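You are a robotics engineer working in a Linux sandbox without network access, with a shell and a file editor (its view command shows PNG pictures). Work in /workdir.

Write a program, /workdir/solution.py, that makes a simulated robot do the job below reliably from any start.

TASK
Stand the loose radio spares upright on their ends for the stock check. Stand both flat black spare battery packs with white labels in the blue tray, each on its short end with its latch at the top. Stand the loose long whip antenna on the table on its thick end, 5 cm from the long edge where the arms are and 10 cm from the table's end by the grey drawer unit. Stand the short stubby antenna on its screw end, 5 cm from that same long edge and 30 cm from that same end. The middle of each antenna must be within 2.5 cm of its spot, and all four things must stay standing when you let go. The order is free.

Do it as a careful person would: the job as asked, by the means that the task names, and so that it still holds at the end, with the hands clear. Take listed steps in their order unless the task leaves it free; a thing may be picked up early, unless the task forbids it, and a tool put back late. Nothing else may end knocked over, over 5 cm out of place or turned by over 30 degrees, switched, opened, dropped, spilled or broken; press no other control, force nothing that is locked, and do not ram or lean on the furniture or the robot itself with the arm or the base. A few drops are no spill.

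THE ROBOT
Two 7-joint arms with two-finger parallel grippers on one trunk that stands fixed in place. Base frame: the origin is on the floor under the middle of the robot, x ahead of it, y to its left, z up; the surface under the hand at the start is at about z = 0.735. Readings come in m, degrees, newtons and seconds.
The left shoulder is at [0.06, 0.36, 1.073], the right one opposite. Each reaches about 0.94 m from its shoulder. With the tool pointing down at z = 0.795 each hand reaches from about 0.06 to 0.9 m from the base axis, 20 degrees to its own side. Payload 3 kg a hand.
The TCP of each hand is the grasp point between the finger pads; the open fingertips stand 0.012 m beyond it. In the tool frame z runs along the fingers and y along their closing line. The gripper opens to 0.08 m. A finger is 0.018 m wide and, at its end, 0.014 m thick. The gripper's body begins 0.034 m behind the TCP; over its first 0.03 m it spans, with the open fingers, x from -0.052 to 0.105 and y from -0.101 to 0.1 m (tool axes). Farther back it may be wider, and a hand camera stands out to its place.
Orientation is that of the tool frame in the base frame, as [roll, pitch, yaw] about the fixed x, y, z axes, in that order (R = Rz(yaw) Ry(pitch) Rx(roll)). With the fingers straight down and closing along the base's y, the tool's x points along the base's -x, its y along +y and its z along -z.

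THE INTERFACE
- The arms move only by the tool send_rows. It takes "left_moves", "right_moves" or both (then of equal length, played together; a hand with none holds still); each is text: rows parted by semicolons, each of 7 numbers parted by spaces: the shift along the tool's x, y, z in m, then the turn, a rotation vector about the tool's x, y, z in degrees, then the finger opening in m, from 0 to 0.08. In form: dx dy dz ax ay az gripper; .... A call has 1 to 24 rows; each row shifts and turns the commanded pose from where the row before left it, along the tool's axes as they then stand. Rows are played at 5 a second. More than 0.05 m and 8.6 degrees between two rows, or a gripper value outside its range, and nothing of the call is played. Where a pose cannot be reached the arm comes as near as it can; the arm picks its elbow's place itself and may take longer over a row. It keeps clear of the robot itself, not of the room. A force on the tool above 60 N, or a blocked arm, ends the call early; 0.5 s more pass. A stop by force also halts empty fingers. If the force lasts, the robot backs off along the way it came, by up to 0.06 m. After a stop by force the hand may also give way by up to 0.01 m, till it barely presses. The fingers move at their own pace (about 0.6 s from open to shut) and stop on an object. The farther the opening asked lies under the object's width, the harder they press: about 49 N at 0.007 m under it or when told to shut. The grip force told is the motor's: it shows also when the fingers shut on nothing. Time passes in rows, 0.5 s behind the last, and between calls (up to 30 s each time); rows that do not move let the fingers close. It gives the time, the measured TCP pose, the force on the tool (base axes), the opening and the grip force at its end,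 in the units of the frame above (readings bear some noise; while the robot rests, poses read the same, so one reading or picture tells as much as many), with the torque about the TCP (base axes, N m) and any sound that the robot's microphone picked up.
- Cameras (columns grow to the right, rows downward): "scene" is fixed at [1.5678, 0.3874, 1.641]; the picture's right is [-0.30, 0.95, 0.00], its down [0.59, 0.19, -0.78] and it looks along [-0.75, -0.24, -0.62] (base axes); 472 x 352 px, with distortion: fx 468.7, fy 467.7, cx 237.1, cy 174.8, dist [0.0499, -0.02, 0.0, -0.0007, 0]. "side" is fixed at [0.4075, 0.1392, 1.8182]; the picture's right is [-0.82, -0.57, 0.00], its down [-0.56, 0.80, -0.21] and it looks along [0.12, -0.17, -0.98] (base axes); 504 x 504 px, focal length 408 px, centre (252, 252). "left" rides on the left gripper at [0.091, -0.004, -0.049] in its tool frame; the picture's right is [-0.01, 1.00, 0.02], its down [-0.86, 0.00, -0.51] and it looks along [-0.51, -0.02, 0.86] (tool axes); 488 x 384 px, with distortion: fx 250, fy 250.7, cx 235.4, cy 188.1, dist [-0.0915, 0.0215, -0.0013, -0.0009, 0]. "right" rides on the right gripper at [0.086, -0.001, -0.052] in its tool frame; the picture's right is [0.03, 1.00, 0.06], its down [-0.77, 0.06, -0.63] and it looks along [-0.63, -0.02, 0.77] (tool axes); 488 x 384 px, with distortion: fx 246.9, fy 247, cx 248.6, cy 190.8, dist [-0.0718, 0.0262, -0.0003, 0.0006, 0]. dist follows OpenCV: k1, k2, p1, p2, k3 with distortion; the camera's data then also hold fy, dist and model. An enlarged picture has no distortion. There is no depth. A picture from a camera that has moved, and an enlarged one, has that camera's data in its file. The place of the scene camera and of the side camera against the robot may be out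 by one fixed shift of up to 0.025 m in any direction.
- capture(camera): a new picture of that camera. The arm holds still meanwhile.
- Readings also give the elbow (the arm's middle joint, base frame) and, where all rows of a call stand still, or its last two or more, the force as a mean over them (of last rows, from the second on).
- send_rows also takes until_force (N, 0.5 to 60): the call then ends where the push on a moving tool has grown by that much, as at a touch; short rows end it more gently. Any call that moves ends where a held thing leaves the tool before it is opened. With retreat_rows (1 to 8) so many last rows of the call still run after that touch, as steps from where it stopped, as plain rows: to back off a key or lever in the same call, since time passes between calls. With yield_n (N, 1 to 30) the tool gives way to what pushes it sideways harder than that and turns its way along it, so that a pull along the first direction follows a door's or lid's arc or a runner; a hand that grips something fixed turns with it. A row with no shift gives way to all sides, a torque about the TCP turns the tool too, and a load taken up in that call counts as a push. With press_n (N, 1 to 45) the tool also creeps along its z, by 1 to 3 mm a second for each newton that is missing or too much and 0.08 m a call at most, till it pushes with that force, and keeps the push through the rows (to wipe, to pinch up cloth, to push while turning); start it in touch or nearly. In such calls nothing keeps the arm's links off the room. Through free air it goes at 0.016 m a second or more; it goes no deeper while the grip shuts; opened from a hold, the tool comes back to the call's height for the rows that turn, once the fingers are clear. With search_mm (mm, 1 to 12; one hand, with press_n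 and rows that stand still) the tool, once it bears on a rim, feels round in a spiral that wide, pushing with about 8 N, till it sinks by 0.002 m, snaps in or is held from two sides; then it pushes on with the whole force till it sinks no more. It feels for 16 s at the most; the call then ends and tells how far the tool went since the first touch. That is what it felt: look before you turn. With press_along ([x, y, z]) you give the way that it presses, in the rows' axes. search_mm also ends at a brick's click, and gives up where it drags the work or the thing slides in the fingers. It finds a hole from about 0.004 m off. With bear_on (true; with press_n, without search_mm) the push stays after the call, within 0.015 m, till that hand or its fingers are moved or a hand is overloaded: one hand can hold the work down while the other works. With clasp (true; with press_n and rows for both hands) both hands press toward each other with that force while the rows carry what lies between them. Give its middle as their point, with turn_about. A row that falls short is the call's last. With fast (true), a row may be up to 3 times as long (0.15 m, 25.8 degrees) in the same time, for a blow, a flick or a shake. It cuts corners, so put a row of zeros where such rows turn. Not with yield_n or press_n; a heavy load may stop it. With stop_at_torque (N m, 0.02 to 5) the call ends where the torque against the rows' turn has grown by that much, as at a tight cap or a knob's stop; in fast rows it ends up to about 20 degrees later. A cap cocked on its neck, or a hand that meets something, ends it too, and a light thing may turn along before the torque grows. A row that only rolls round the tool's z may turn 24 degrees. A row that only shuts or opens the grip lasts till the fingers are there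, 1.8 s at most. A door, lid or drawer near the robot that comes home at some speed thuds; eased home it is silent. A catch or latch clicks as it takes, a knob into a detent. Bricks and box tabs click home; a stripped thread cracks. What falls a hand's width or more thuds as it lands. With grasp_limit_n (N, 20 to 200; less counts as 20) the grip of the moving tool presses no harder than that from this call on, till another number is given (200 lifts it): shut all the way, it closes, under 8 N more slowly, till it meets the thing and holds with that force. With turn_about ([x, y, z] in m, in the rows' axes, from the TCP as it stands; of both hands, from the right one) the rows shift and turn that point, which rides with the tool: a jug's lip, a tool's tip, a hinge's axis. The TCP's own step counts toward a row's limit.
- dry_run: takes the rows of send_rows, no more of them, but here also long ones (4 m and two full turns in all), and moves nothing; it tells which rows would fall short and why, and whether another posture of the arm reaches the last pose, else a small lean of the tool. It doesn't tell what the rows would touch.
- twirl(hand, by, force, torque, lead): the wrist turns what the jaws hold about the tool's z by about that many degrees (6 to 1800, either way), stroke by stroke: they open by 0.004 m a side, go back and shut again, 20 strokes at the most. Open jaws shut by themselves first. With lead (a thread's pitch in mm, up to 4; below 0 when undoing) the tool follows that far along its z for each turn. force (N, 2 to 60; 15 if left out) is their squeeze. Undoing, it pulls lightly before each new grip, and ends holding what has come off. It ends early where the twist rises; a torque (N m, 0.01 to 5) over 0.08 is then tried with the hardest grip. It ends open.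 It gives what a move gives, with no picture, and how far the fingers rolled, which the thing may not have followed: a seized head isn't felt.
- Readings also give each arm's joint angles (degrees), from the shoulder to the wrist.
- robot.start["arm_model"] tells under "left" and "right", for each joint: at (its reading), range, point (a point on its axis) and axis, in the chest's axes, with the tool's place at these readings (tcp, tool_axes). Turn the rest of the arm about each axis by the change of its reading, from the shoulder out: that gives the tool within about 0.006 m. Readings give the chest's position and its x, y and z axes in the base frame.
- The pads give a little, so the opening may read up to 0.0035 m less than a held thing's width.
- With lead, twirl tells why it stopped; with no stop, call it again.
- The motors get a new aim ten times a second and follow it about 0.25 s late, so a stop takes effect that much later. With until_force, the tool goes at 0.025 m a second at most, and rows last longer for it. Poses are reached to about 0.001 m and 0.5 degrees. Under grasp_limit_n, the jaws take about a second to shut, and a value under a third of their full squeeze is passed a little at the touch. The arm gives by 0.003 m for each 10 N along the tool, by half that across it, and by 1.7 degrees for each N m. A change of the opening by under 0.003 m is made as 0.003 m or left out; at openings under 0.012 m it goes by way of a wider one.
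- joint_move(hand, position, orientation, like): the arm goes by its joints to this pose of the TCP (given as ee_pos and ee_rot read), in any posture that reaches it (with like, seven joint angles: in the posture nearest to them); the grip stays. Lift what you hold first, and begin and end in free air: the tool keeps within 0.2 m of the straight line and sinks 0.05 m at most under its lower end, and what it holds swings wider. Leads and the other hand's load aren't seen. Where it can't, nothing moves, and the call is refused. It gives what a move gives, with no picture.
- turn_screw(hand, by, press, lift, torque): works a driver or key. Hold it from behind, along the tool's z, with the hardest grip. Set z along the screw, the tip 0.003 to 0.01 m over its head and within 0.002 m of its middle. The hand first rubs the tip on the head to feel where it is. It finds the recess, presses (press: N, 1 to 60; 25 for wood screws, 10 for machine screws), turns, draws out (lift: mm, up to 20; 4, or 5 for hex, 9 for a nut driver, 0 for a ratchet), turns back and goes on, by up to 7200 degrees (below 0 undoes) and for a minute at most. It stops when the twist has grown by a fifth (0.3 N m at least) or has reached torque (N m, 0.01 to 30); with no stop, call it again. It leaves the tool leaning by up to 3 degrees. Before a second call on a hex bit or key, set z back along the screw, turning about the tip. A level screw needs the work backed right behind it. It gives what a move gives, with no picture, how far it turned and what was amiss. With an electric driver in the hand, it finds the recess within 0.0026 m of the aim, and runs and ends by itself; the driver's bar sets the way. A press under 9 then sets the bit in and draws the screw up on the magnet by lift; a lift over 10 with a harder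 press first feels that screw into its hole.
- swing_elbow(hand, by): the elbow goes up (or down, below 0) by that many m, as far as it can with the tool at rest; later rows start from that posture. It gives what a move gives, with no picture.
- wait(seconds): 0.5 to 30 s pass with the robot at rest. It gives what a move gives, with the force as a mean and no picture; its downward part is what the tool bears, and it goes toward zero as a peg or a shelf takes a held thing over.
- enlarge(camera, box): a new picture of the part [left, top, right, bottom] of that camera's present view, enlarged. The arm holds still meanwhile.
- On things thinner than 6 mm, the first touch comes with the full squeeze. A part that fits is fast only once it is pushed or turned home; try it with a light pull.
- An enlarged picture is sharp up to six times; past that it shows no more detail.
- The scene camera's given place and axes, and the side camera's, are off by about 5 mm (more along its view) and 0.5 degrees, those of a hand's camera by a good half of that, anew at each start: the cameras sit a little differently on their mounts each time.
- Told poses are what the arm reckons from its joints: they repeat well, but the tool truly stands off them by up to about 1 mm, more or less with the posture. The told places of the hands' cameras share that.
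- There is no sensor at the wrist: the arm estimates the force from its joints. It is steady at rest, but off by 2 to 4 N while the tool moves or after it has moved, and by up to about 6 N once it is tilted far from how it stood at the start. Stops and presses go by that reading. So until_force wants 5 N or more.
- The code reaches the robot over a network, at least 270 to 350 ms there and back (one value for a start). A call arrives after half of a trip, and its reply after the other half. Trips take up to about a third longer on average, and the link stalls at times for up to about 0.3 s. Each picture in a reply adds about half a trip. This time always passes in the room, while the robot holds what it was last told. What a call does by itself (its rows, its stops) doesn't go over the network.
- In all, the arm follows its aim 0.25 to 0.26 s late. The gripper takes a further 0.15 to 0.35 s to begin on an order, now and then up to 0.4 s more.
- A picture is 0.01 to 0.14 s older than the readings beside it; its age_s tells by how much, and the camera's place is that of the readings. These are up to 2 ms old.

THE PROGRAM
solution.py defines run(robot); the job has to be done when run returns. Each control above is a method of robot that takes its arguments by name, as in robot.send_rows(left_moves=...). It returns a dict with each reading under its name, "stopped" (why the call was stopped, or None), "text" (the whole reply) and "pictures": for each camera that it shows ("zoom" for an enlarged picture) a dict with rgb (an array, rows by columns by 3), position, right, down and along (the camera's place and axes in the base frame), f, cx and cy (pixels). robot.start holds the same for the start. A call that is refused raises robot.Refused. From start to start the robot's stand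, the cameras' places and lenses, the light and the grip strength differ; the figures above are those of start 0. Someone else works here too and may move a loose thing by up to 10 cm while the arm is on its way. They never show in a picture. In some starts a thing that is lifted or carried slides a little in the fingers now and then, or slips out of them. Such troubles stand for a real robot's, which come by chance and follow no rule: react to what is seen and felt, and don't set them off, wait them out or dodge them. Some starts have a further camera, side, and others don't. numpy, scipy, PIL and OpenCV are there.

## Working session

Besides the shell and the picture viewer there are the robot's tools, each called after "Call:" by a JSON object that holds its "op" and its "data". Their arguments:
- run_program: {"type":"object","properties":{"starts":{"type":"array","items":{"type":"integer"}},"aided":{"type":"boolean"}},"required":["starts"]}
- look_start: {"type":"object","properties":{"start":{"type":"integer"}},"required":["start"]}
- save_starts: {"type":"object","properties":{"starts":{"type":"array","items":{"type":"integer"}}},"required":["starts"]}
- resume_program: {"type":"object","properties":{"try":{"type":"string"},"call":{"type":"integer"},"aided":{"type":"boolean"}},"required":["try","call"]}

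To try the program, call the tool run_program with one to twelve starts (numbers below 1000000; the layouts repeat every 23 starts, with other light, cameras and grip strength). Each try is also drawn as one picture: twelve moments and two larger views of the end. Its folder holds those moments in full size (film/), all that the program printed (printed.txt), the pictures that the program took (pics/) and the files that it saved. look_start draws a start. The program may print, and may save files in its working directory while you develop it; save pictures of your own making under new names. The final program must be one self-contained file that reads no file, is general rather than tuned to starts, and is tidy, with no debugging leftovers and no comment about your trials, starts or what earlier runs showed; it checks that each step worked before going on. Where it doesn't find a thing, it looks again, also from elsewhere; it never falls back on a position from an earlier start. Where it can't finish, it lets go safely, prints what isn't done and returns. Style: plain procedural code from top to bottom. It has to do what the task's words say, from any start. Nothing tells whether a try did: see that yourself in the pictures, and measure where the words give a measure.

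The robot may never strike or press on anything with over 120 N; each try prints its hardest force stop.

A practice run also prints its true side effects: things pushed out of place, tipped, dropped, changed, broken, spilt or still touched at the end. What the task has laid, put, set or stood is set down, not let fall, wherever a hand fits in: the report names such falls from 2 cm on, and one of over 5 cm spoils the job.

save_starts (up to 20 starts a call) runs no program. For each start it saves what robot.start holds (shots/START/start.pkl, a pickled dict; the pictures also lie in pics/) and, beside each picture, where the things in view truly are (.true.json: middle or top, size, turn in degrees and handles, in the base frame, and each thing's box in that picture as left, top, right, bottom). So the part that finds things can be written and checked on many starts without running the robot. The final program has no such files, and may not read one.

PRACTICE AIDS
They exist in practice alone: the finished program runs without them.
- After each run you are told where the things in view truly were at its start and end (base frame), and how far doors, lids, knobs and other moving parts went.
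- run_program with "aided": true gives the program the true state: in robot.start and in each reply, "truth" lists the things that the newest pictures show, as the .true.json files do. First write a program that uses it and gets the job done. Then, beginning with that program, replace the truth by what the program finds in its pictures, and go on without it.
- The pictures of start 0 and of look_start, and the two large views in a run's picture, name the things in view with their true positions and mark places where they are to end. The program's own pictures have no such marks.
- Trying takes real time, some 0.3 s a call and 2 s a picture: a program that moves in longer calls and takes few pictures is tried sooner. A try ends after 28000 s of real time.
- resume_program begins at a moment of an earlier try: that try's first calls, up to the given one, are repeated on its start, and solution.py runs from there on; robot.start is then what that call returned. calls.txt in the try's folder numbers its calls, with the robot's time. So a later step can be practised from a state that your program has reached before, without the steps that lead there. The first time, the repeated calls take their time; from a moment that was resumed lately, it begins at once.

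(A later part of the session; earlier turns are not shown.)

Call:
{"op": "run_program", "data": {"starts": [1000,1001,1002,1003,1004,1005]}}

```text
start 1000: the program ran to its end; ended at 437 s after 243 calls; force stops 0; side effects: none; picture: runs/029_start1000/film.png
truly, at the start (base frame, m): whip antenna middle [0.449, -0.211, 0.733], turned -43.0 degrees; long table front strip top [0.749, 0.204, 0.727], turned -133.0 degrees; stubby antenna middle [0.58, -0.106, 0.734], turned -133.0 degrees; spare battery middle [0.719, 0.045, 0.734], turned -133.0 degrees; spares tray floor top [0.764, 0.284, 0.729], turned -43.0 degrees; spare battery middle [0.659, -0.033, 0.734], turned -133.0 degrees; desk charger middle [0.674, -0.207, 0.758], turned -133.0 degrees; whip antenna middle [0.747, -0.505, 0.974], turned -133.0 degrees; radio twenty-one channel knob middle [0.723, -0.524, 0.874], turned to 0.0 degrees (shut 0.0, open 200.0); radio twenty-one volume knob middle [0.707, -0.546, 0.872], turned to 0.0 degrees (shut 0.0, open 240.0); charger lead plug middle [0.73, -0.284, 0.732], turned -155.0 degrees; charger lead plug middle [0.784, -0.168, 0.795], turned -133.0 degrees; spares tray middle [0.764, 0.284, 0.739], turned -43.0 degrees; radio twenty-one talk button middle [0.709, -0.544, 0.808], slid to -0.0 (shut 0.0, open 0.001); radio middle [0.731, -0.53, 0.796], turned -133.0 degrees; charger lead middle [0.777, -0.352, 0.735]
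truly, at the end (base frame, m): whip antenna middle [0.309, -0.151, 0.835], turned -126.0 degrees; long table front strip top [0.749, 0.204, 0.727], turned -133.0 degrees; stubby antenna middle [0.444, -0.005, 0.774], turned -131.0 degrees; spare battery middle [0.723, 0.27, 0.766], turned -120.0 degrees; spares tray floor top [0.764, 0.284, 0.729], turned -43.0 degrees; spare battery middle [0.799, 0.354, 0.766], turned -150.0 degrees; whip antenna middle [0.747, -0.505, 0.974], turned -133.0 degrees; radio twenty-one volume knob middle [0.707, -0.546, 0.872], turned to 0.0 degrees (shut 0.0, open 240.0); radio twenty-one channel knob middle [0.723, -0.524, 0.874], turned to 0.0 degrees (shut 0.0, open 200.0)
truly, parts that move: radio twenty-one channel knob turns from 0 (shut) to 200 (open) degrees: 0 at the start, 0 to 0 on the way, 0 at the end; radio twenty-one volume knob turns from 0 (shut) to 240 (open) degrees: 0 at the start, 0 to 0 on the way, 0 at the end; radio twenty-one talk button slides from 0 (shut) to 1 (open) mm: -0 at the start, -0 to -0 on the way, -0 at the end; spare battery three latch turns from 0 (shut) to 25 (open) degrees: -0 at the start, -0 to -0 on the way, -0 at the end; spare battery one latch turns from 0 (shut) to 25 (open) degrees: -0 at the start, -0 to -0 on the way, -0 at the end; erase key slides from 0 (shut) to 2 (open) mm: -0 at the start, -0 to -0 on the way, -0 at the end; load key slides from 0 (shut) to 2 (open) mm: -0 at the start, -0 to -0 on the way, -0 at the end; read key slides from 0 (shut) to 2 (open) mm: -0 at the start, -0 to -0 on the way, -0 at the end

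start 1001: the program ran to its end; ended at 523 s after 276 calls; force stops 0; side effects: none; picture: runs/029_start1001/film.png
truly, at the start (base frame, m): whip antenna middle [0.438, 0.105, 0.718], turned -7.0 degrees; long table front strip top [0.434, 0.616, 0.712], turned -97.0 degrees; stubby antenna middle [0.482, 0.266, 0.719], turned -97.0 degrees; spare battery middle [0.503, 0.47, 0.719], turned -97.0 degrees; spares tray floor top [0.399, 0.689, 0.715], turned -7.0 degrees; spare battery middle [0.502, 0.372, 0.719], turned -97.0 degrees; radio twenty-one emergency button middle [0.838, 0.031, 0.851], slid to -0.0 (shut 0.0, open 0.001); whip antenna middle [0.852, 0.044, 0.959], turned -97.0 degrees; radio twenty-one channel knob middle [0.843, 0.014, 0.859], turned to 0.0 degrees (shut 0.0, open 200.0); radio twenty-one volume knob middle [0.843, -0.012, 0.857], turned to 0.0 degrees (shut 0.0, open 240.0); erase key middle [0.594, 0.523, 0.744], slid to -0.0 (shut 0.0, open 0.002); radio twenty-one talk button middle [0.844, -0.01, 0.793], slid to -0.0 (shut 0.0, open 0.001); load key middle [0.599, 0.567, 0.744], slid to -0.0 (shut 0.0, open 0.002); spare battery one latch middle [0.545, 0.465, 0.714], turned to -0.0 degrees (shut 0.0, open 25.0); charger lead plug middle [0.624, 0.155, 0.717], turned -90.0 degrees; radio middle [0.854, 0.014, 0.781], turned -97.0 degrees
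truly, at the end (base frame, m): whip antenna middle [0.291, 0.073, 0.82], turned -55.0 degrees; long table front strip top [0.434, 0.616, 0.712], turned -97.0 degrees; stubby antenna middle [0.314, 0.269, 0.759], turned -73.0 degrees; spare battery middle [0.386, 0.769, 0.751], turned -90.0 degrees; spares tray floor top [0.399, 0.689, 0.715], turned -7.0 degrees; spare battery middle [0.389, 0.621, 0.751], turned 29.0 degrees; spare battery three latch middle [0.387, 0.625, 0.792], turned to -0.0 degrees (shut 0.0, open 25.0)
truly, parts that move: radio twenty-one emergency button slides from 0 (shut) to 1 (open) mm: -0 at the start, -0 to -0 on the way, -0 at the end; radio twenty-one channel knob turns from 0 (shut) to 200 (open) degrees: 0 at the start, 0 to 0 on the way, 0 at the end; radio twenty-one volume knob turns from 0 (shut) to 240 (open) degrees: 0 at the start, 0 to 0 on the way, 0 at the end; erase key slides from 0 (shut) to 2 (open) mm: -0 at the start, -0 to -0 on the way, -0 at the end; radio twenty-one talk button slides from 0 (shut) to 1 (open) mm: -0 at the start, -0 to -0 on the way, -0 at the end; load key slides from 0 (shut) to 2 (open) mm: -0 at the start, -0 to -0 on the way, -0 at the end; spare battery one latch turns from 0 (shut) to 25 (open) degrees: -0 at the start, -0 to -0 on the way, -0 at the end; radio twenty-one battery latch turns from 0 (shut) to 25 (open) degrees: -0 at the start, -0 to -0 on the way, -0 at the end
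Lost the grip on the whip antenna.

start 1002: the program ran to its end; ended at 438 s after 236 calls; force stops 0; side effects: none; picture: runs/029_start1002/film.png
truly, at the start (base frame, m): whip antenna middle [0.435, -0.155, 0.72], turned -48.0 degrees; long table front strip top [0.771, 0.233, 0.714], turned -138.0 degrees; stubby antenna middle [0.575, -0.062, 0.722], turned -138.0 degrees; spare battery middle [0.726, 0.078, 0.722], turned -138.0 degrees; spares tray floor top [0.792, 0.312, 0.717], turned -48.0 degrees; spare battery middle [0.66, 0.004, 0.722], turned -138.0 degrees; desk charger middle [0.66, -0.171, 0.746], turned -138.0 degrees; charger lead plug middle [0.668, -0.267, 0.72], turned -163.0 degrees; charger lead plug middle [0.774, -0.141, 0.782], turned -138.0 degrees; desk charger middle [0.754, -0.085, 0.746], turned -138.0 degrees; charger lead middle [0.727, -0.332, 0.722]; whip antenna middle [0.707, -0.475, 0.962], turned -138.0 degrees; spare battery three latch middle [0.688, -0.026, 0.717], turned to -0.0 degrees (shut 0.0, open 25.0); charger lead middle [0.849, -0.179, 0.754]; right mains adaptor middle [0.828, -0.357, 0.779], turned -138.0 degrees; radio twenty-one volume knob middle [0.663, -0.512, 0.86], turned to 0.0 degrees (shut 0.0, open 240.0)
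truly, at the end (base frame, m): whip antenna middle [0.296, -0.084, 0.823], turned -127.0 degrees; long table front strip top [0.771, 0.233, 0.714], turned -138.0 degrees; stubby antenna middle [0.446, 0.051, 0.762], turned -160.0 degrees; spare battery middle [0.835, 0.38, 0.754], turned -150.0 degrees; spares tray floor top [0.793, 0.312, 0.717], turned -48.0 degrees; spare battery middle [0.723, 0.284, 0.754], turned -150.0 degrees; whip antenna middle [0.707, -0.475, 0.962], turned -138.0 degrees; radio twenty-one volume knob middle [0.663, -0.512, 0.86], turned to 0.0 degrees (shut 0.0, open 240.0); radio twenty-one channel knob middle [0.681, -0.492, 0.862], turned to 0.0 degrees (shut 0.0, open 200.0)
truly, parts that move: spare battery three latch turns from 0 (shut) to 25 (open) degrees: -0 at the start, -0 to -0 on the way, -0 at the end; radio twenty-one volume knob turns from 0 (shut) to 240 (open) degrees: 0 at the start, 0 to 0 on the way, 0 at the end; spare battery one latch turns from 0 (shut) to 25 (open) degrees: -0 at the start, -0 to -0 on the way, -0 at the end; erase key slides from 0 (shut) to 2 (open) mm: -0 at the start, -0 to -0 on the way, -0 at the end; load key slides from 0 (shut) to 2 (open) mm: -0 at the start, -0 to -0 on the way, -0 at the end; read key slides from 0 (shut) to 2 (open) mm: -0 at the start, -0 to -0 on the way, -0 at the end; storage key slides from 0 (shut) to 2 (open) mm: -0 at the start, -0 to -0 on the way, -0 at the end; charge key slides from 0 (shut) to 2 (open) mm: -0 at the start, -0 to -0 on the way, -0 at the end

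start 1003: the program ran to its end; ended at 563 s after 299 calls; force stops 0; side effects: none; picture: runs/029_start1003/film.png
truly, at the start (base frame, m): whip antenna middle [0.458, -0.182, 0.731], turned -42.0 degrees; long table front strip top [0.754, 0.24, 0.725], turned -132.0 degrees; stubby antenna middle [0.588, -0.075, 0.732], turned -132.0 degrees; spare battery middle [0.725, 0.08, 0.732], turned -132.0 degrees; spares tray floor top [0.767, 0.321, 0.728], turned -42.0 degrees; spare battery middle [0.667, 0.0, 0.732], turned -132.0 degrees; desk charger middle [0.684, -0.174, 0.756], turned -132.0 degrees; charger lead plug middle [0.626, -0.292, 0.73], turned -137.0 degrees; charger lead plug middle [0.795, -0.134, 0.793], turned -132.0 degrees; spare battery three latch middle [0.698, -0.028, 0.727], turned to -0.0 degrees (shut 0.0, open 25.0); desk charger middle [0.77, -0.079, 0.756], turned -132.0 degrees; spares tray middle [0.767, 0.321, 0.737], turned -42.0 degrees; charger lead middle [0.75, -0.332, 0.733]; spare battery one latch middle [0.756, 0.052, 0.727], turned to -0.0 degrees (shut 0.0, open 25.0); whip antenna middle [0.763, -0.473, 0.973], turned -132.0 degrees; radio twenty-one emergency button middle [0.744, -0.476, 0.864], slid to -0.0 (shut 0.0, open 0.001)
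truly, at the end (base frame, m): whip antenna middle [0.311, -0.128, 0.834], turned -148.0 degrees; long table front strip top [0.754, 0.24, 0.725], turned -132.0 degrees; stubby antenna middle [0.447, 0.025, 0.772], turned -112.0 degrees; spare battery middle [0.7, 0.285, 0.764], turned -150.0 degrees; spares tray floor top [0.767, 0.321, 0.727], turned -42.0 degrees; spare battery middle [0.803, 0.399, 0.764], turned -133.0 degrees; whip antenna middle [0.763, -0.473, 0.973], turned -132.0 degrees; radio twenty-one volume knob middle [0.723, -0.515, 0.87], turned to 0.0 degrees (shut 0.0, open 240.0)
truly, parts that move: spare battery three latch turns from 0 (shut) to 25 (open) degrees: -0 at the start, -0 to -0 on the way, -0 at the end; spare battery one latch turns from 0 (shut) to 25 (open) degrees: -0 at the start, -0 to -0 on the way, -0 at the end; radio twenty-one emergency button slides from 0 (shut) to 1 (open) mm: -0 at the start, -0 to -0 on the way, -0 at the end; radio twenty-one channel knob turns from 0 (shut) to 200 (open) degrees: 0 at the start, 0 to 0 on the way, 0 at the end; radio twenty-one volume knob turns from 0 (shut) to 240 (open) degrees: 0 at the start, 0 to 0 on the way, 0 at the end; erase key slides from 0 (shut) to 2 (open) mm: -0 at the start, -0 to -0 on the way, -0 at the end; load key slides from 0 (shut) to 2 (open) mm: -0 at the start, -0 to -0 on the way, -0 at the end; read key slides from 0 (shut) to 2 (open) mm: -0 at the start, -0 to -0 on the way, -0 at the end
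Lost the grip on a battery pack.
Lost the grip on a battery pack.

start 1004: the program ran to its end; ended at 423 s after 236 calls; force stops 0; side effects: none; picture: runs/029_start1004/film.png
truly, at the start (base frame, m): whip antenna middle [0.463, -0.166, 0.746], turned -46.0 degrees; long table front strip top [0.792, 0.238, 0.74], turned -136.0 degrees; stubby antenna middle [0.602, -0.068, 0.747], turned -136.0 degrees; spare battery middle [0.752, 0.078, 0.747], turned -136.0 degrees; spares tray floor top [0.811, 0.319, 0.743], turned -46.0 degrees; spare battery middle [0.687, 0.002, 0.747], turned -136.0 degrees; desk charger middle [0.691, -0.176, 0.772], turned -136.0 degrees; charger lead plug middle [0.806, -0.143, 0.809], turned -136.0 degrees; charger lead plug middle [0.713, -0.294, 0.745], turned -172.0 degrees; desk charger middle [0.785, -0.086, 0.772], turned -136.0 degrees; spares tray middle [0.811, 0.319, 0.752], turned -46.0 degrees; spare battery three latch middle [0.716, -0.029, 0.742], turned to -0.0 degrees (shut 0.0, open 25.0); whip antenna middle [0.749, -0.484, 0.995], turned -136.0 degrees; charger lead middle [0.771, -0.349, 0.748]; radio twenty-one emergency button middle [0.729, -0.486, 0.883], slid to -0.0 (shut 0.0, open 0.002); charger lead middle [0.884, -0.178, 0.78]
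truly, at the end (base frame, m): whip antenna middle [0.322, -0.102, 0.852], turned -139.0 degrees; long table front strip top [0.792, 0.238, 0.74], turned -136.0 degrees; stubby antenna middle [0.467, 0.041, 0.789], turned -124.0 degrees; spare battery middle [0.853, 0.39, 0.78], turned -150.0 degrees; spares tray floor top [0.811, 0.319, 0.743], turned -46.0 degrees; spare battery middle [0.742, 0.286, 0.78], turned -150.0 degrees; whip antenna middle [0.749, -0.484, 0.995], turned -136.0 degrees; radio twenty-one volume knob middle [0.705, -0.523, 0.89], turned to 0.0 degrees (shut 0.0, open 240.0); radio twenty-one channel knob middle [0.722, -0.502, 0.892], turned to 0.0 degrees (shut 0.0, open 200.0)
truly, parts that move: spare battery three latch turns from 0 (shut) to 25 (open) degrees: -0 at the start, -0 to -0 on the way, -0 at the end; radio twenty-one emergency button slides from 0 (shut) to 2 (open) mm: -0 at the start, -0 to -0 on the way, -0 at the end; radio twenty-one channel knob turns from 0 (shut) to 200 (open) degrees: 0 at the start, 0 to 0 on the way, 0 at the end; radio twenty-one volume knob turns from 0 (shut) to 240 (open) degrees: 0 at the start, 0 to 0 on the way, 0 at the end; radio twenty-one talk button slides from 0 (shut) to 2 (open) mm: -0 at the start, -0 to -0 on the way, -0 at the end; spare battery one latch turns from 0 (shut) to 25 (open) degrees: -0 at the start, -0 to -0 on the way, -0 at the end; erase key slides from 0 (shut) to 2 (open) mm: -0 at the start, -0 to -0 on the way, -0 at the end; load key slides from 0 (shut) to 2 (open) mm: -0 at the start, -0 to -0 on the way, -0 at the end

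start 1005: the program ran to its end; ended at 599 s after 346 calls; force stops 0; side effects: none; picture: runs/029_start1005/film.png
truly, at the start (base frame, m): whip antenna middle [0.498, -0.168, 0.764], turned -45.0 degrees; long table front strip top [0.825, 0.252, 0.758], turned -135.0 degrees; stubby antenna middle [0.638, -0.064, 0.766], turned -135.0 degrees; spare battery middle [0.788, 0.088, 0.766], turned -135.0 degrees; spares tray floor top [0.843, 0.335, 0.761], turned -45.0 degrees; spare battery middle [0.723, 0.009, 0.766], turned -135.0 degrees; desk charger middle [0.731, -0.172, 0.791], turned -135.0 degrees; charger lead plug middle [0.732, -0.302, 0.764], turned -99.0 degrees; charger lead plug middle [0.848, -0.136, 0.829], turned -135.0 degrees; desk charger middle [0.825, -0.078, 0.791], turned -135.0 degrees; spare battery three latch middle [0.753, -0.022, 0.76], turned to -0.0 degrees (shut 0.0, open 25.0); charger lead middle [0.845, -0.321, 0.767]; radio middle [0.779, -0.51, 0.83], turned -135.0 degrees; spares tray middle [0.843, 0.335, 0.771], turned -45.0 degrees; charger lead middle [0.928, -0.17, 0.799]; power bar switch middle [0.886, -0.42, 0.826], turned to 10.0 degrees (shut -10.0, open 10.0)
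truly, at the end (base frame, m): whip antenna middle [0.346, -0.107, 0.871], turned -135.0 degrees; long table front strip top [0.825, 0.252, 0.758], turned -135.0 degrees; stubby antenna middle [0.49, 0.039, 0.808], turned -86.0 degrees; spare battery middle [0.86, 0.388, 0.799], turned -152.0 degrees; spares tray floor top [0.843, 0.335, 0.761], turned -45.0 degrees; spare battery middle [0.774, 0.302, 0.799], turned -120.0 degrees; whip antenna middle [0.797, -0.485, 1.016], turned -135.0 degrees; radio twenty-one volume knob middle [0.753, -0.525, 0.909], turned to 0.0 degrees (shut 0.0, open 240.0); radio twenty-one channel knob middle [0.77, -0.504, 0.912], turned to 0.0 degrees (shut 0.0, open 200.0)
truly, parts that move: spare battery three latch turns from 0 (shut) to 25 (open) degrees: -0 at the start, -0 to -0 on the way, -0 at the end; power bar switch turns from -10 (shut) to 10 (open) degrees: 10 at the start, 10 to 10 on the way, 10 at the end; spare battery one latch turns from 0 (shut) to 25 (open) degrees: -0 at the start, -0 to 1.8 on the way, -0 at the end; erase key slides from 0 (shut) to 2 (open) mm: -0 at the start, -0 to -0 on the way, -0 at the end; load key slides from 0 (shut) to 2 (open) mm: -0 at the start, -0 to -0 on the way, -0 at the end; read key slides from 0 (shut) to 2 (open) mm: -0 at the start, -0 to -0 on the way, -0 at the end; storage key slides from 0 (shut) to 2 (open) mm: -0 at the start, -0 to -0 on the way, -0 at the end; charge key slides from 0 (shut) to 2 (open) mm: -0 at the start, -0 to -0 on the way, -0 at the end
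Lost the grip on a battery pack.
Lost the grip on a battery pack.
Lost the grip on a battery pack.
Lost the grip on a battery pack.
Lost the grip on the whip antenna.
Lost the grip on the whip antenna.
```

```bash
cd /workdir && cp solution.py dev/final_candidate.py && md5sum solution.py && cat > dev/ends.py <<'EOF'
import sys,glob,cv2,numpy as np
ims=[]
for d in sorted(glob.glob('runs/'+sys.argv[1])):
    im=cv2.imread(d+'/film.png')
    if im is None: print('no film',d); continue
    im=im[-400:,40:600].copy(); cv2.putText(im,d.split('start')[1],(15,22),0,0.7,(255,255,255),2); ims.append(im)
while len(ims)%3: ims.append(0*ims[0])
cv2.imwrite(sys.argv[2],np.vstack([np.hstack(ims[k:k+3]) for k in range(0,len(ims),3)]))
EOF
python3 dev/ends.py '029*' dev/ends029.png
```

```text
36c6dec9f9ad5ad704edcbc25299f855  solution.py
```

View /workdir/dev/ends029.png

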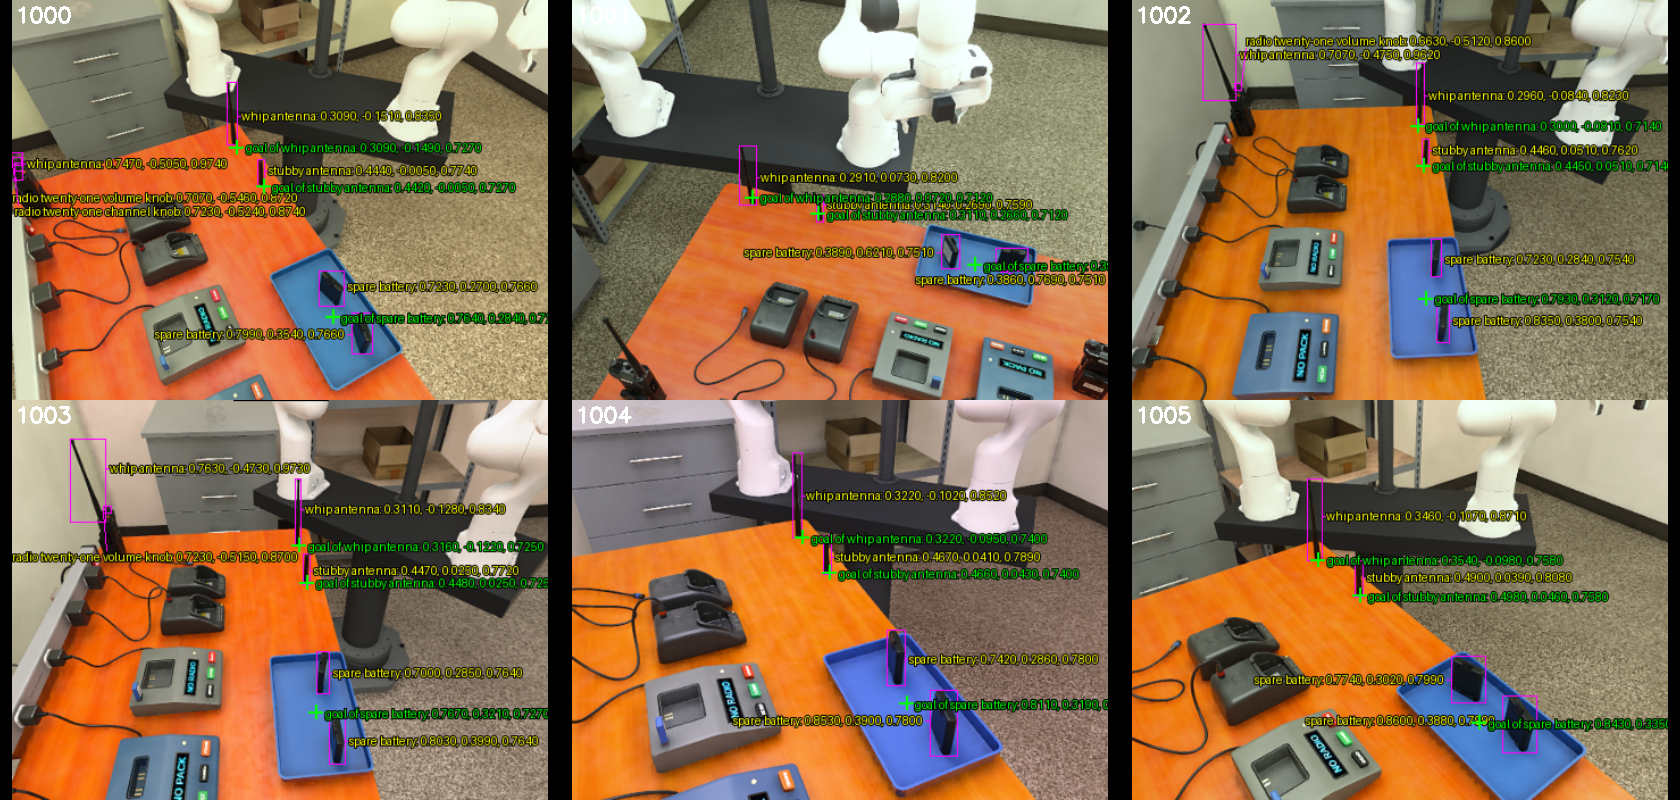

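Call:
{"op": "run_program", "data": {"starts": [1012,1013,1014,1015,1016,1017]}}

```text
start 1012: the program ran to its end; ended at 543 s after 294 calls; force stops 0; side effects: none; picture: runs/030_start1012/film.png
truly, at the start (base frame, m): whip antenna middle [0.469, -0.226, 0.741], turned -49.0 degrees; long table front strip top [0.819, 0.162, 0.735], turned -139.0 degrees; stubby antenna middle [0.613, -0.134, 0.742], turned -139.0 degrees; spare battery middle [0.771, 0.005, 0.742], turned -139.0 degrees; spares tray floor top [0.842, 0.242, 0.738], turned -49.0 degrees; spare battery middle [0.702, -0.068, 0.742], turned -139.0 degrees; desk charger middle [0.698, -0.247, 0.767], turned -139.0 degrees; charger lead plug middle [0.676, -0.379, 0.741], turned -133.0 degrees; charger lead plug middle [0.814, -0.219, 0.804], turned -139.0 degrees; spare battery three latch middle [0.73, -0.1, 0.737], turned to -0.0 degrees (shut 0.0, open 25.0); desk charger middle [0.796, -0.161, 0.767], turned -139.0 degrees; whip antenna middle [0.74, -0.558, 0.987], turned -139.0 degrees; spares tray middle [0.842, 0.242, 0.747], turned -49.0 degrees; charger lead middle [0.779, -0.418, 0.743]; radio twenty-one channel knob middle [0.713, -0.574, 0.885], turned to 0.0 degrees (shut 0.0, open 200.0); radio twenty-one volume knob middle [0.695, -0.594, 0.883], turned to 0.0 degrees (shut 0.0, open 240.0)
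truly, at the end (base frame, m): whip antenna middle [0.329, -0.146, 0.846], turned -117.0 degrees; long table front strip top [0.819, 0.162, 0.735], turned -139.0 degrees; stubby antenna middle [0.478, -0.022, 0.783], turned -140.0 degrees; spare battery middle [0.884, 0.308, 0.775], turned -138.0 degrees; spares tray floor top [0.842, 0.242, 0.738], turned -49.0 degrees; spare battery middle [0.77, 0.205, 0.775], turned -150.0 degrees; whip antenna middle [0.74, -0.558, 0.987], turned -139.0 degrees; radio twenty-one volume knob middle [0.695, -0.594, 0.883], turned to 0.0 degrees (shut 0.0, open 240.0); radio twenty-one channel knob middle [0.713, -0.574, 0.885], turned to 0.0 degrees (shut 0.0, open 200.0)
truly, parts that move: spare battery three latch turns from 0 (shut) to 25 (open) degrees: -0 at the start, -0 to -0 on the way, -0 at the end; radio twenty-one channel knob turns from 0 (shut) to 200 (open) degrees: 0 at the start, 0 to 0 on the way, 0 at the end; radio twenty-one volume knob turns from 0 (shut) to 240 (open) degrees: 0 at the start, 0 to 0 on the way, 0 at the end; spare battery one latch turns from 0 (shut) to 25 (open) degrees: -0 at the start, -0 to -0 on the way, -0 at the end; erase key slides from 0 (shut) to 2 (open) mm: -0 at the start, -0 to -0 on the way, -0 at the end; load key slides from 0 (shut) to 2 (open) mm: -0 at the start, -0 to -0 on the way, -0 at the end; read key slides from 0 (shut) to 2 (open) mm: -0 at the start, -0 to -0 on the way, -0 at the end; storage key slides from 0 (shut) to 2 (open) mm: -0 at the start, -0 to -0 on the way, -0 at the end
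Lost the grip on a battery pack.
Lost the grip on a battery pack.
Lost the grip on the whip antenna.

start 1013: the program ran to its end; ended at 543 s after 296 calls; force stops 0; side effects: none; picture: runs/030_start1013/film.png
truly, at the start (base frame, m): whip antenna middle [0.647, -0.281, 0.737], turned 6.0 degrees; long table front strip top [0.534, 0.231, 0.731], turned -84.0 degrees; stubby antenna middle [0.655, -0.109, 0.738], turned -84.0 degrees; spare battery middle [0.634, 0.1, 0.738], turned -84.0 degrees; spares tray floor top [0.482, 0.296, 0.734], turned 6.0 degrees; spare battery middle [0.653, 0.001, 0.738], turned -84.0 degrees; spares tray middle [0.482, 0.296, 0.743], turned 6.0 degrees; erase key middle [0.713, 0.172, 0.763], slid to -0.0 (shut 0.0, open 0.002); spare battery one latch middle [0.675, 0.104, 0.733], turned to -0.0 degrees (shut 0.0, open 25.0); load key middle [0.708, 0.218, 0.763], slid to -0.0 (shut 0.0, open 0.002); read key middle [0.704, 0.263, 0.763], slid to -0.0 (shut 0.0, open 0.002); spare battery three latch middle [0.695, 0.005, 0.733], turned to -0.0 degrees (shut 0.0, open 25.0); programming dock middle [0.775, 0.224, 0.754], turned -84.0 degrees; storage key middle [0.692, 0.391, 0.763], slid to -0.0 (shut 0.0, open 0.002); desk charger middle [0.784, 0.024, 0.763], turned -84.0 degrees; charge key middle [0.687, 0.436, 0.763], slid to -0.0 (shut 0.0, open 0.002)
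truly, at the end (base frame, m): whip antenna middle [0.515, -0.347, 0.841], turned -47.0 degrees; long table front strip top [0.534, 0.231, 0.731], turned -84.0 degrees; stubby antenna middle [0.495, -0.146, 0.779], turned -89.0 degrees; spare battery middle [0.465, 0.22, 0.77], turned -91.0 degrees; spares tray floor top [0.482, 0.297, 0.734], turned 6.0 degrees; spare battery middle [0.47, 0.373, 0.77], turned 0.0 degrees; radio twenty channel knob middle [0.676, 0.583, 0.88], turned to 0.0 degrees (shut 0.0, open 200.0); radio twenty volume knob middle [0.678, 0.557, 0.878], turned to 0.0 degrees (shut 0.0, open 240.0); spare battery three latch middle [0.47, 0.378, 0.813], turned to -0.0 degrees (shut 0.0, open 25.0); radio nineteen volume knob middle [0.672, 0.656, 0.878], turned to 0.0 degrees (shut 0.0, open 240.0)
truly, parts that move: erase key slides from 0 (shut) to 2 (open) mm: -0 at the start, -0 to -0 on the way, -0 at the end; spare battery one latch turns from 0 (shut) to 25 (open) degrees: -0 at the start, -0 to -0 on the way, -0 at the end; load key slides from 0 (shut) to 2 (open) mm: -0 at the start, -0 to -0 on the way, -0 at the end; read key slides from 0 (shut) to 2 (open) mm: -0 at the start, -0 to -0 on the way, -0 at the end; spare battery three latch turns from 0 (shut) to 25 (open) degrees: -0 at the start, -0 to -0 on the way, -0 at the end; storage key slides from 0 (shut) to 2 (open) mm: -0 at the start, -0 to -0 on the way, -0 at the end; charge key slides from 0 (shut) to 2 (open) mm: -0 at the start, -0 to -0 on the way, -0 at the end; radio twenty-one channel knob turns from 0 (shut) to 200 (open) degrees: 0 at the start, 0 to 0 on the way, 0 at the end

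start 1014: the program ran to its end; ended at 875 s after 468 calls; force stops 0; side effects: none; picture: runs/030_start1014/film.png
truly, at the start (base frame, m): whip antenna middle [0.419, -0.228, 0.74], turned -50.0 degrees; long table front strip top [0.773, 0.156, 0.734], turned -140.0 degrees; stubby antenna middle [0.564, -0.139, 0.742], turned -140.0 degrees; spare battery middle [0.723, -0.001, 0.742], turned -140.0 degrees; spares tray floor top [0.797, 0.235, 0.737], turned -50.0 degrees; spare battery middle [0.653, -0.074, 0.742], turned -140.0 degrees; charger lead plug middle [0.582, -0.344, 0.74], turned -148.0 degrees; desk charger middle [0.647, -0.252, 0.766], turned -140.0 degrees; spares tray middle [0.797, 0.235, 0.747], turned -50.0 degrees; charger lead plug middle [0.764, -0.226, 0.803], turned -140.0 degrees; charger lead middle [0.69, -0.413, 0.742]; spare battery three latch middle [0.681, -0.106, 0.736], turned to -0.0 degrees (shut 0.0, open 25.0); desk charger middle [0.746, -0.168, 0.766], turned -140.0 degrees; radio twenty-one emergency button middle [0.666, -0.563, 0.877], slid to -0.0 (shut 0.0, open 0.002); whip antenna middle [0.686, -0.563, 0.987], turned -140.0 degrees; radio twenty-one channel knob middle [0.658, -0.58, 0.885], turned to 0.0 degrees (shut 0.0, open 200.0)
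truly, at the end (base frame, m): whip antenna middle [0.278, -0.15, 0.845], turned -136.0 degrees; long table front strip top [0.773, 0.156, 0.734], turned -140.0 degrees; stubby antenna middle [0.434, -0.021, 0.783], turned -88.0 degrees; spare battery middle [0.844, 0.302, 0.774], turned -150.0 degrees; spares tray floor top [0.797, 0.235, 0.737], turned -50.0 degrees; spare battery middle [0.726, 0.204, 0.774], turned -154.0 degrees; whip antenna middle [0.686, -0.563, 0.987], turned -140.0 degrees; radio twenty-one volume knob middle [0.64, -0.599, 0.883], turned to 0.0 degrees (shut 0.0, open 240.0); radio twenty-one channel knob middle [0.658, -0.58, 0.885], turned to 0.0 degrees (shut 0.0, open 200.0); radio twenty-one talk button middle [0.642, -0.597, 0.817], slid to -0.0 (shut 0.0, open 0.002)
truly, parts that move: spare battery three latch turns from 0 (shut) to 25 (open) degrees: -0 at the start, -0 to -0 on the way, -0 at the end; radio twenty-one emergency button slides from 0 (shut) to 2 (open) mm: -0 at the start, -0 to -0 on the way, -0 at the end; radio twenty-one channel knob turns from 0 (shut) to 200 (open) degrees: 0 at the start, 0 to 0 on the way, 0 at the end; radio twenty-one volume knob turns from 0 (shut) to 240 (open) degrees: 0 at the start, 0 to 0 on the way, 0 at the end; radio twenty-one talk button slides from 0 (shut) to 2 (open) mm: -0 at the start, -0 to -0 on the way, -0 at the end; spare battery one latch turns from 0 (shut) to 25 (open) degrees: -0 at the start, -0 to -0 on the way, -0 at the end; erase key slides from 0 (shut) to 2 (open) mm: -0 at the start, -0 to -0 on the way, -0 at the end; load key slides from 0 (shut) to 2 (open) mm: -0 at the start, -0 to -0 on the way, -0 at the end
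Lost the grip on a battery pack.
Lost the grip on a battery pack.
Lost the grip on the whip antenna.

start 1015: the program ran to its end; ended at 451 s after 254 calls; force stops 0; side effects: none; picture: runs/030_start1015/film.png
truly, at the start (base frame, m): whip antenna middle [0.44, -0.157, 0.716], turned -42.0 degrees; long table front strip top [0.729, 0.262, 0.71], turned -132.0 degrees; stubby antenna middle [0.568, -0.05, 0.718], turned -132.0 degrees; spare battery middle [0.702, 0.104, 0.718], turned -132.0 degrees; spares tray floor top [0.742, 0.342, 0.713], turned -42.0 degrees; spare battery middle [0.645, 0.025, 0.718], turned -132.0 degrees; whip antenna middle [0.743, -0.443, 0.956], turned -132.0 degrees; desk charger middle [0.663, -0.148, 0.742], turned -132.0 degrees; charger lead plug middle [0.696, -0.27, 0.716], turned -112.0 degrees; radio twenty-one emergency button middle [0.724, -0.446, 0.849], slid to -0.0 (shut 0.0, open 0.001); charger lead plug middle [0.773, -0.107, 0.778], turned -132.0 degrees; radio twenty-one channel knob middle [0.719, -0.463, 0.857], turned to 0.0 degrees (shut 0.0, open 200.0); charger lead middle [0.792, -0.287, 0.719]; right mains adaptor middle [0.85, -0.313, 0.775], turned -132.0 degrees; power bar switch middle [0.825, -0.376, 0.775], turned to 10.0 degrees (shut -10.0, open 10.0); radio middle [0.728, -0.468, 0.779], turned -132.0 degrees
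truly, at the end (base frame, m): whip antenna middle [0.297, -0.106, 0.818], turned -132.0 degrees; long table front strip top [0.729, 0.262, 0.71], turned -132.0 degrees; stubby antenna middle [0.431, 0.047, 0.758], turned -136.0 degrees; spare battery middle [0.672, 0.304, 0.749], turned -120.0 degrees; spares tray floor top [0.742, 0.342, 0.713], turned -42.0 degrees; spare battery middle [0.751, 0.388, 0.749], turned -152.0 degrees; whip antenna middle [0.743, -0.443, 0.956], turned -132.0 degrees; radio twenty-one volume knob middle [0.704, -0.484, 0.855], turned to 0.0 degrees (shut 0.0, open 240.0)
truly, parts that move: radio twenty-one emergency button slides from 0 (shut) to 1 (open) mm: -0 at the start, -0 to -0 on the way, -0 at the end; radio twenty-one channel knob turns from 0 (shut) to 200 (open) degrees: 0 at the start, 0 to 0 on the way, 0 at the end; power bar switch turns from -10 (shut) to 10 (open) degrees: 10 at the start, 10 to 10 on the way, 10 at the end; spare battery three latch turns from 0 (shut) to 25 (open) degrees: -0 at the start, -0 to -0 on the way, -0 at the end; spare battery one latch turns from 0 (shut) to 25 (open) degrees: -0 at the start, -0 to -0 on the way, -0 at the end; erase key slides from 0 (shut) to 2 (open) mm: -0 at the start, -0 to -0 on the way, -0 at the end; load key slides from 0 (shut) to 2 (open) mm: -0 at the start, -0 to -0 on the way, -0 at the end; read key slides from 0 (shut) to 2 (open) mm: -0 at the start, -0 to -0 on the way, -0 at the end

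start 1016: the program ran to its end; ended at 458 s after 251 calls; force stops 0; side effects: none; picture: runs/030_start1016/film.png
truly, at the start (base frame, m): whip antenna middle [0.41, -0.254, 0.727], turned -51.0 degrees; long table front strip top [0.763, 0.113, 0.721], turned -141.0 degrees; stubby antenna middle [0.553, -0.17, 0.728], turned -141.0 degrees; spare battery middle [0.711, -0.039, 0.728], turned -141.0 degrees; spares tray floor top [0.789, 0.19, 0.724], turned -51.0 degrees; spare battery middle [0.642, -0.108, 0.728], turned -141.0 degrees; whip antenna middle [0.663, -0.586, 0.967], turned -141.0 degrees; desk charger middle [0.568, -0.283, 0.752], turned -99.0 degrees; radio twenty-one emergency button middle [0.644, -0.586, 0.86], slid to -0.0 (shut 0.0, open 0.001); radio twenty-one channel knob middle [0.636, -0.601, 0.868], turned to 0.0 degrees (shut 0.0, open 200.0); charger lead plug middle [0.746, -0.259, 0.789], turned -141.0 degrees; charger lead plug middle [0.625, -0.423, 0.727], turned -118.0 degrees; radio twenty-one volume knob middle [0.618, -0.62, 0.866], turned to 0.0 degrees (shut 0.0, open 240.0); charger lead middle [0.724, -0.449, 0.729]; right mains adaptor middle [0.789, -0.475, 0.785], turned -141.0 degrees; power bar switch middle [0.754, -0.533, 0.786], turned to 10.0 degrees (shut -10.0, open 10.0)
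truly, at the end (base frame, m): whip antenna middle [0.278, -0.175, 0.829], turned -139.0 degrees; long table front strip top [0.763, 0.113, 0.721], turned -141.0 degrees; stubby antenna middle [0.434, -0.048, 0.768], turned -134.0 degrees; spare battery middle [0.722, 0.164, 0.76], turned -149.0 degrees; spares tray floor top [0.789, 0.19, 0.724], turned -51.0 degrees; spare battery middle [0.835, 0.256, 0.76], turned -149.0 degrees; whip antenna middle [0.663, -0.586, 0.967], turned -141.0 degrees; radio twenty-one volume knob middle [0.618, -0.62, 0.866], turned to 0.0 degrees (shut 0.0, open 240.0); radio twenty-one channel knob middle [0.636, -0.601, 0.868], turned to 0.0 degrees (shut 0.0, open 200.0); radio twenty-one emergency button middle [0.644, -0.586, 0.86], slid to -0.0 (shut 0.0, open 0.001); radio twenty-one talk button middle [0.62, -0.618, 0.802], slid to -0.0 (shut 0.0, open 0.001)
truly, parts that move: radio twenty-one emergency button slides from 0 (shut) to 1 (open) mm: -0 at the start, -0 to -0 on the way, -0 at the end; radio twenty-one channel knob turns from 0 (shut) to 200 (open) degrees: 0 at the start, 0 to 0 on the way, 0 at the end; radio twenty-one volume knob turns from 0 (shut) to 240 (open) degrees: 0 at the start, 0 to 0 on the way, 0 at the end; power bar switch turns from -10 (shut) to 10 (open) degrees: 10 at the start, 10 to 10 on the way, 10 at the end; spare battery three latch turns from 0 (shut) to 25 (open) degrees: -0 at the start, -0 to -0 on the way, -0 at the end; spare battery one latch turns from 0 (shut) to 25 (open) degrees: -0 at the start, -0 to -0 on the way, -0 at the end; radio twenty-one talk button slides from 0 (shut) to 1 (open) mm: -0 at the start, -0 to -0 on the way, -0 at the end; erase key slides from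 0 (shut) to 2 (open) mm: -0 at the start, -0 to -0 on the way, -0 at the end

start 1017: the program ran to its end; ended at 466 s after 245 calls; force stops 0; side effects: none; picture: runs/030_start1017/film.png
truly, at the start (base frame, m): whip antenna middle [0.48, -0.151, 0.726], turned -42.0 degrees; long table front strip top [0.773, 0.269, 0.719], turned -132.0 degrees; stubby antenna middle [0.609, -0.045, 0.727], turned -132.0 degrees; spare battery middle [0.745, 0.11, 0.727], turned -132.0 degrees; spares tray floor top [0.786, 0.35, 0.722], turned -42.0 degrees; spare battery middle [0.687, 0.03, 0.727], turned -132.0 degrees; charger lead plug middle [0.815, -0.102, 0.788], turned -132.0 degrees; desk charger middle [0.705, -0.143, 0.751], turned -132.0 degrees; charger lead plug middle [0.679, -0.217, 0.725], turned -153.0 degrees; whip antenna middle [0.784, -0.441, 0.968], turned -132.0 degrees; desk charger middle [0.79, -0.048, 0.751], turned -132.0 degrees; radio twenty-one emergency button middle [0.765, -0.444, 0.859], slid to -0.0 (shut 0.0, open 0.001); charger lead middle [0.768, -0.287, 0.728]; charger lead middle [0.894, -0.131, 0.759]; spare battery three latch middle [0.718, 0.002, 0.722], turned to -0.0 degrees (shut 0.0, open 25.0); right mains adaptor middle [0.892, -0.311, 0.784], turned -132.0 degrees
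truly, at the end (base frame, m): whip antenna middle [0.335, -0.098, 0.829], turned -124.0 degrees; long table front strip top [0.773, 0.269, 0.719], turned -132.0 degrees; stubby antenna middle [0.471, 0.054, 0.767], turned -131.0 degrees; spare battery middle [0.824, 0.43, 0.759], turned -149.0 degrees; spares tray floor top [0.786, 0.35, 0.722], turned -42.0 degrees; spare battery middle [0.721, 0.316, 0.759], turned -149.0 degrees
truly, parts that move: radio twenty-one emergency button slides from 0 (shut) to 1 (open) mm: -0 at the start, -0 to -0 on the way, -0 at the end; spare battery three latch turns from 0 (shut) to 25 (open) degrees: -0 at the start, -0 to -0 on the way, -0 at the end; spare battery one latch turns from 0 (shut) to 25 (open) degrees: -0 at the start, -0 to -0 on the way, -0 at the end; erase key slides from 0 (shut) to 2 (open) mm: -0 at the start, -0 to -0 on the way, -0 at the end; load key slides from 0 (shut) to 2 (open) mm: -0 at the start, -0 to -0 on the way, -0 at the end; read key slides from 0 (shut) to 2 (open) mm: -0 at the start, -0 to -0 on the way, -0 at the end; storage key slides from 0 (shut) to 2 (open) mm: -0 at the start, -0 to -0 on the way, -0 at the end; charge key slides from 0 (shut) to 2 (open) mm: -0 at the start, -0 to -0 on the way, -0 at the end
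```

```bash
cd /workdir && python3 dev/ends.py '030*' dev/ends030.png && cat > /tmp/q.py <<'EOF'
import glob,os,cv2,numpy as np
rows=[]
for d in sorted(glob.glob('runs/029*')+glob.glob('runs/030*')):
    f=sorted(glob.glob(d+'/pics/*_zoom.png'),key=lambda s:int(os.path.basename(s).split('_')[0]))[-4:]
    if len(f)<4: print('no pics',d); continue
    r=np.hstack([cv2.resize(cv2.imread(x),(200,158),interpolation=cv2.INTER_AREA) for x in f]); cv2.putText(r,d[-4:],(3,16),0,0.55,(255,255,255),2); rows.append(r)
cv2.imwrite('dev/last.png',np.vstack([np.hstack(rows[k:k+2]) for k in range(0,len(rows),2)]))
EOF
python3 /tmp/q.py; grep -c 'Lost the grip' runs/029*/printed.txt runs/030*/printed.txt | tr '\n' ' '; echo; cat runs/029*/printed.txt runs/030*/printed.txt | sort | uniq -c; md5sum solution.py
```

```text
runs/029_start1000/printed.txt:0 runs/029_start1001/printed.txt:1 runs/029_start1002/printed.txt:0 runs/029_start1003/printed.txt:2 runs/029_start1004/printed.txt:0 runs/029_start1005/printed.txt:6 runs/030_start1012/printed.txt:3 runs/030_start1013/printed.txt:0 runs/030_start1014/printed.txt:3 runs/030_start1015/printed.txt:0 runs/030_start1016/printed.txt:0 runs/030_start1017/printed.txt:0 
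     10 Lost the grip on a battery pack.
      5 Lost the grip on the whip antenna.
36c6dec9f9ad5ad704edcbc25299f855  solution.py
```

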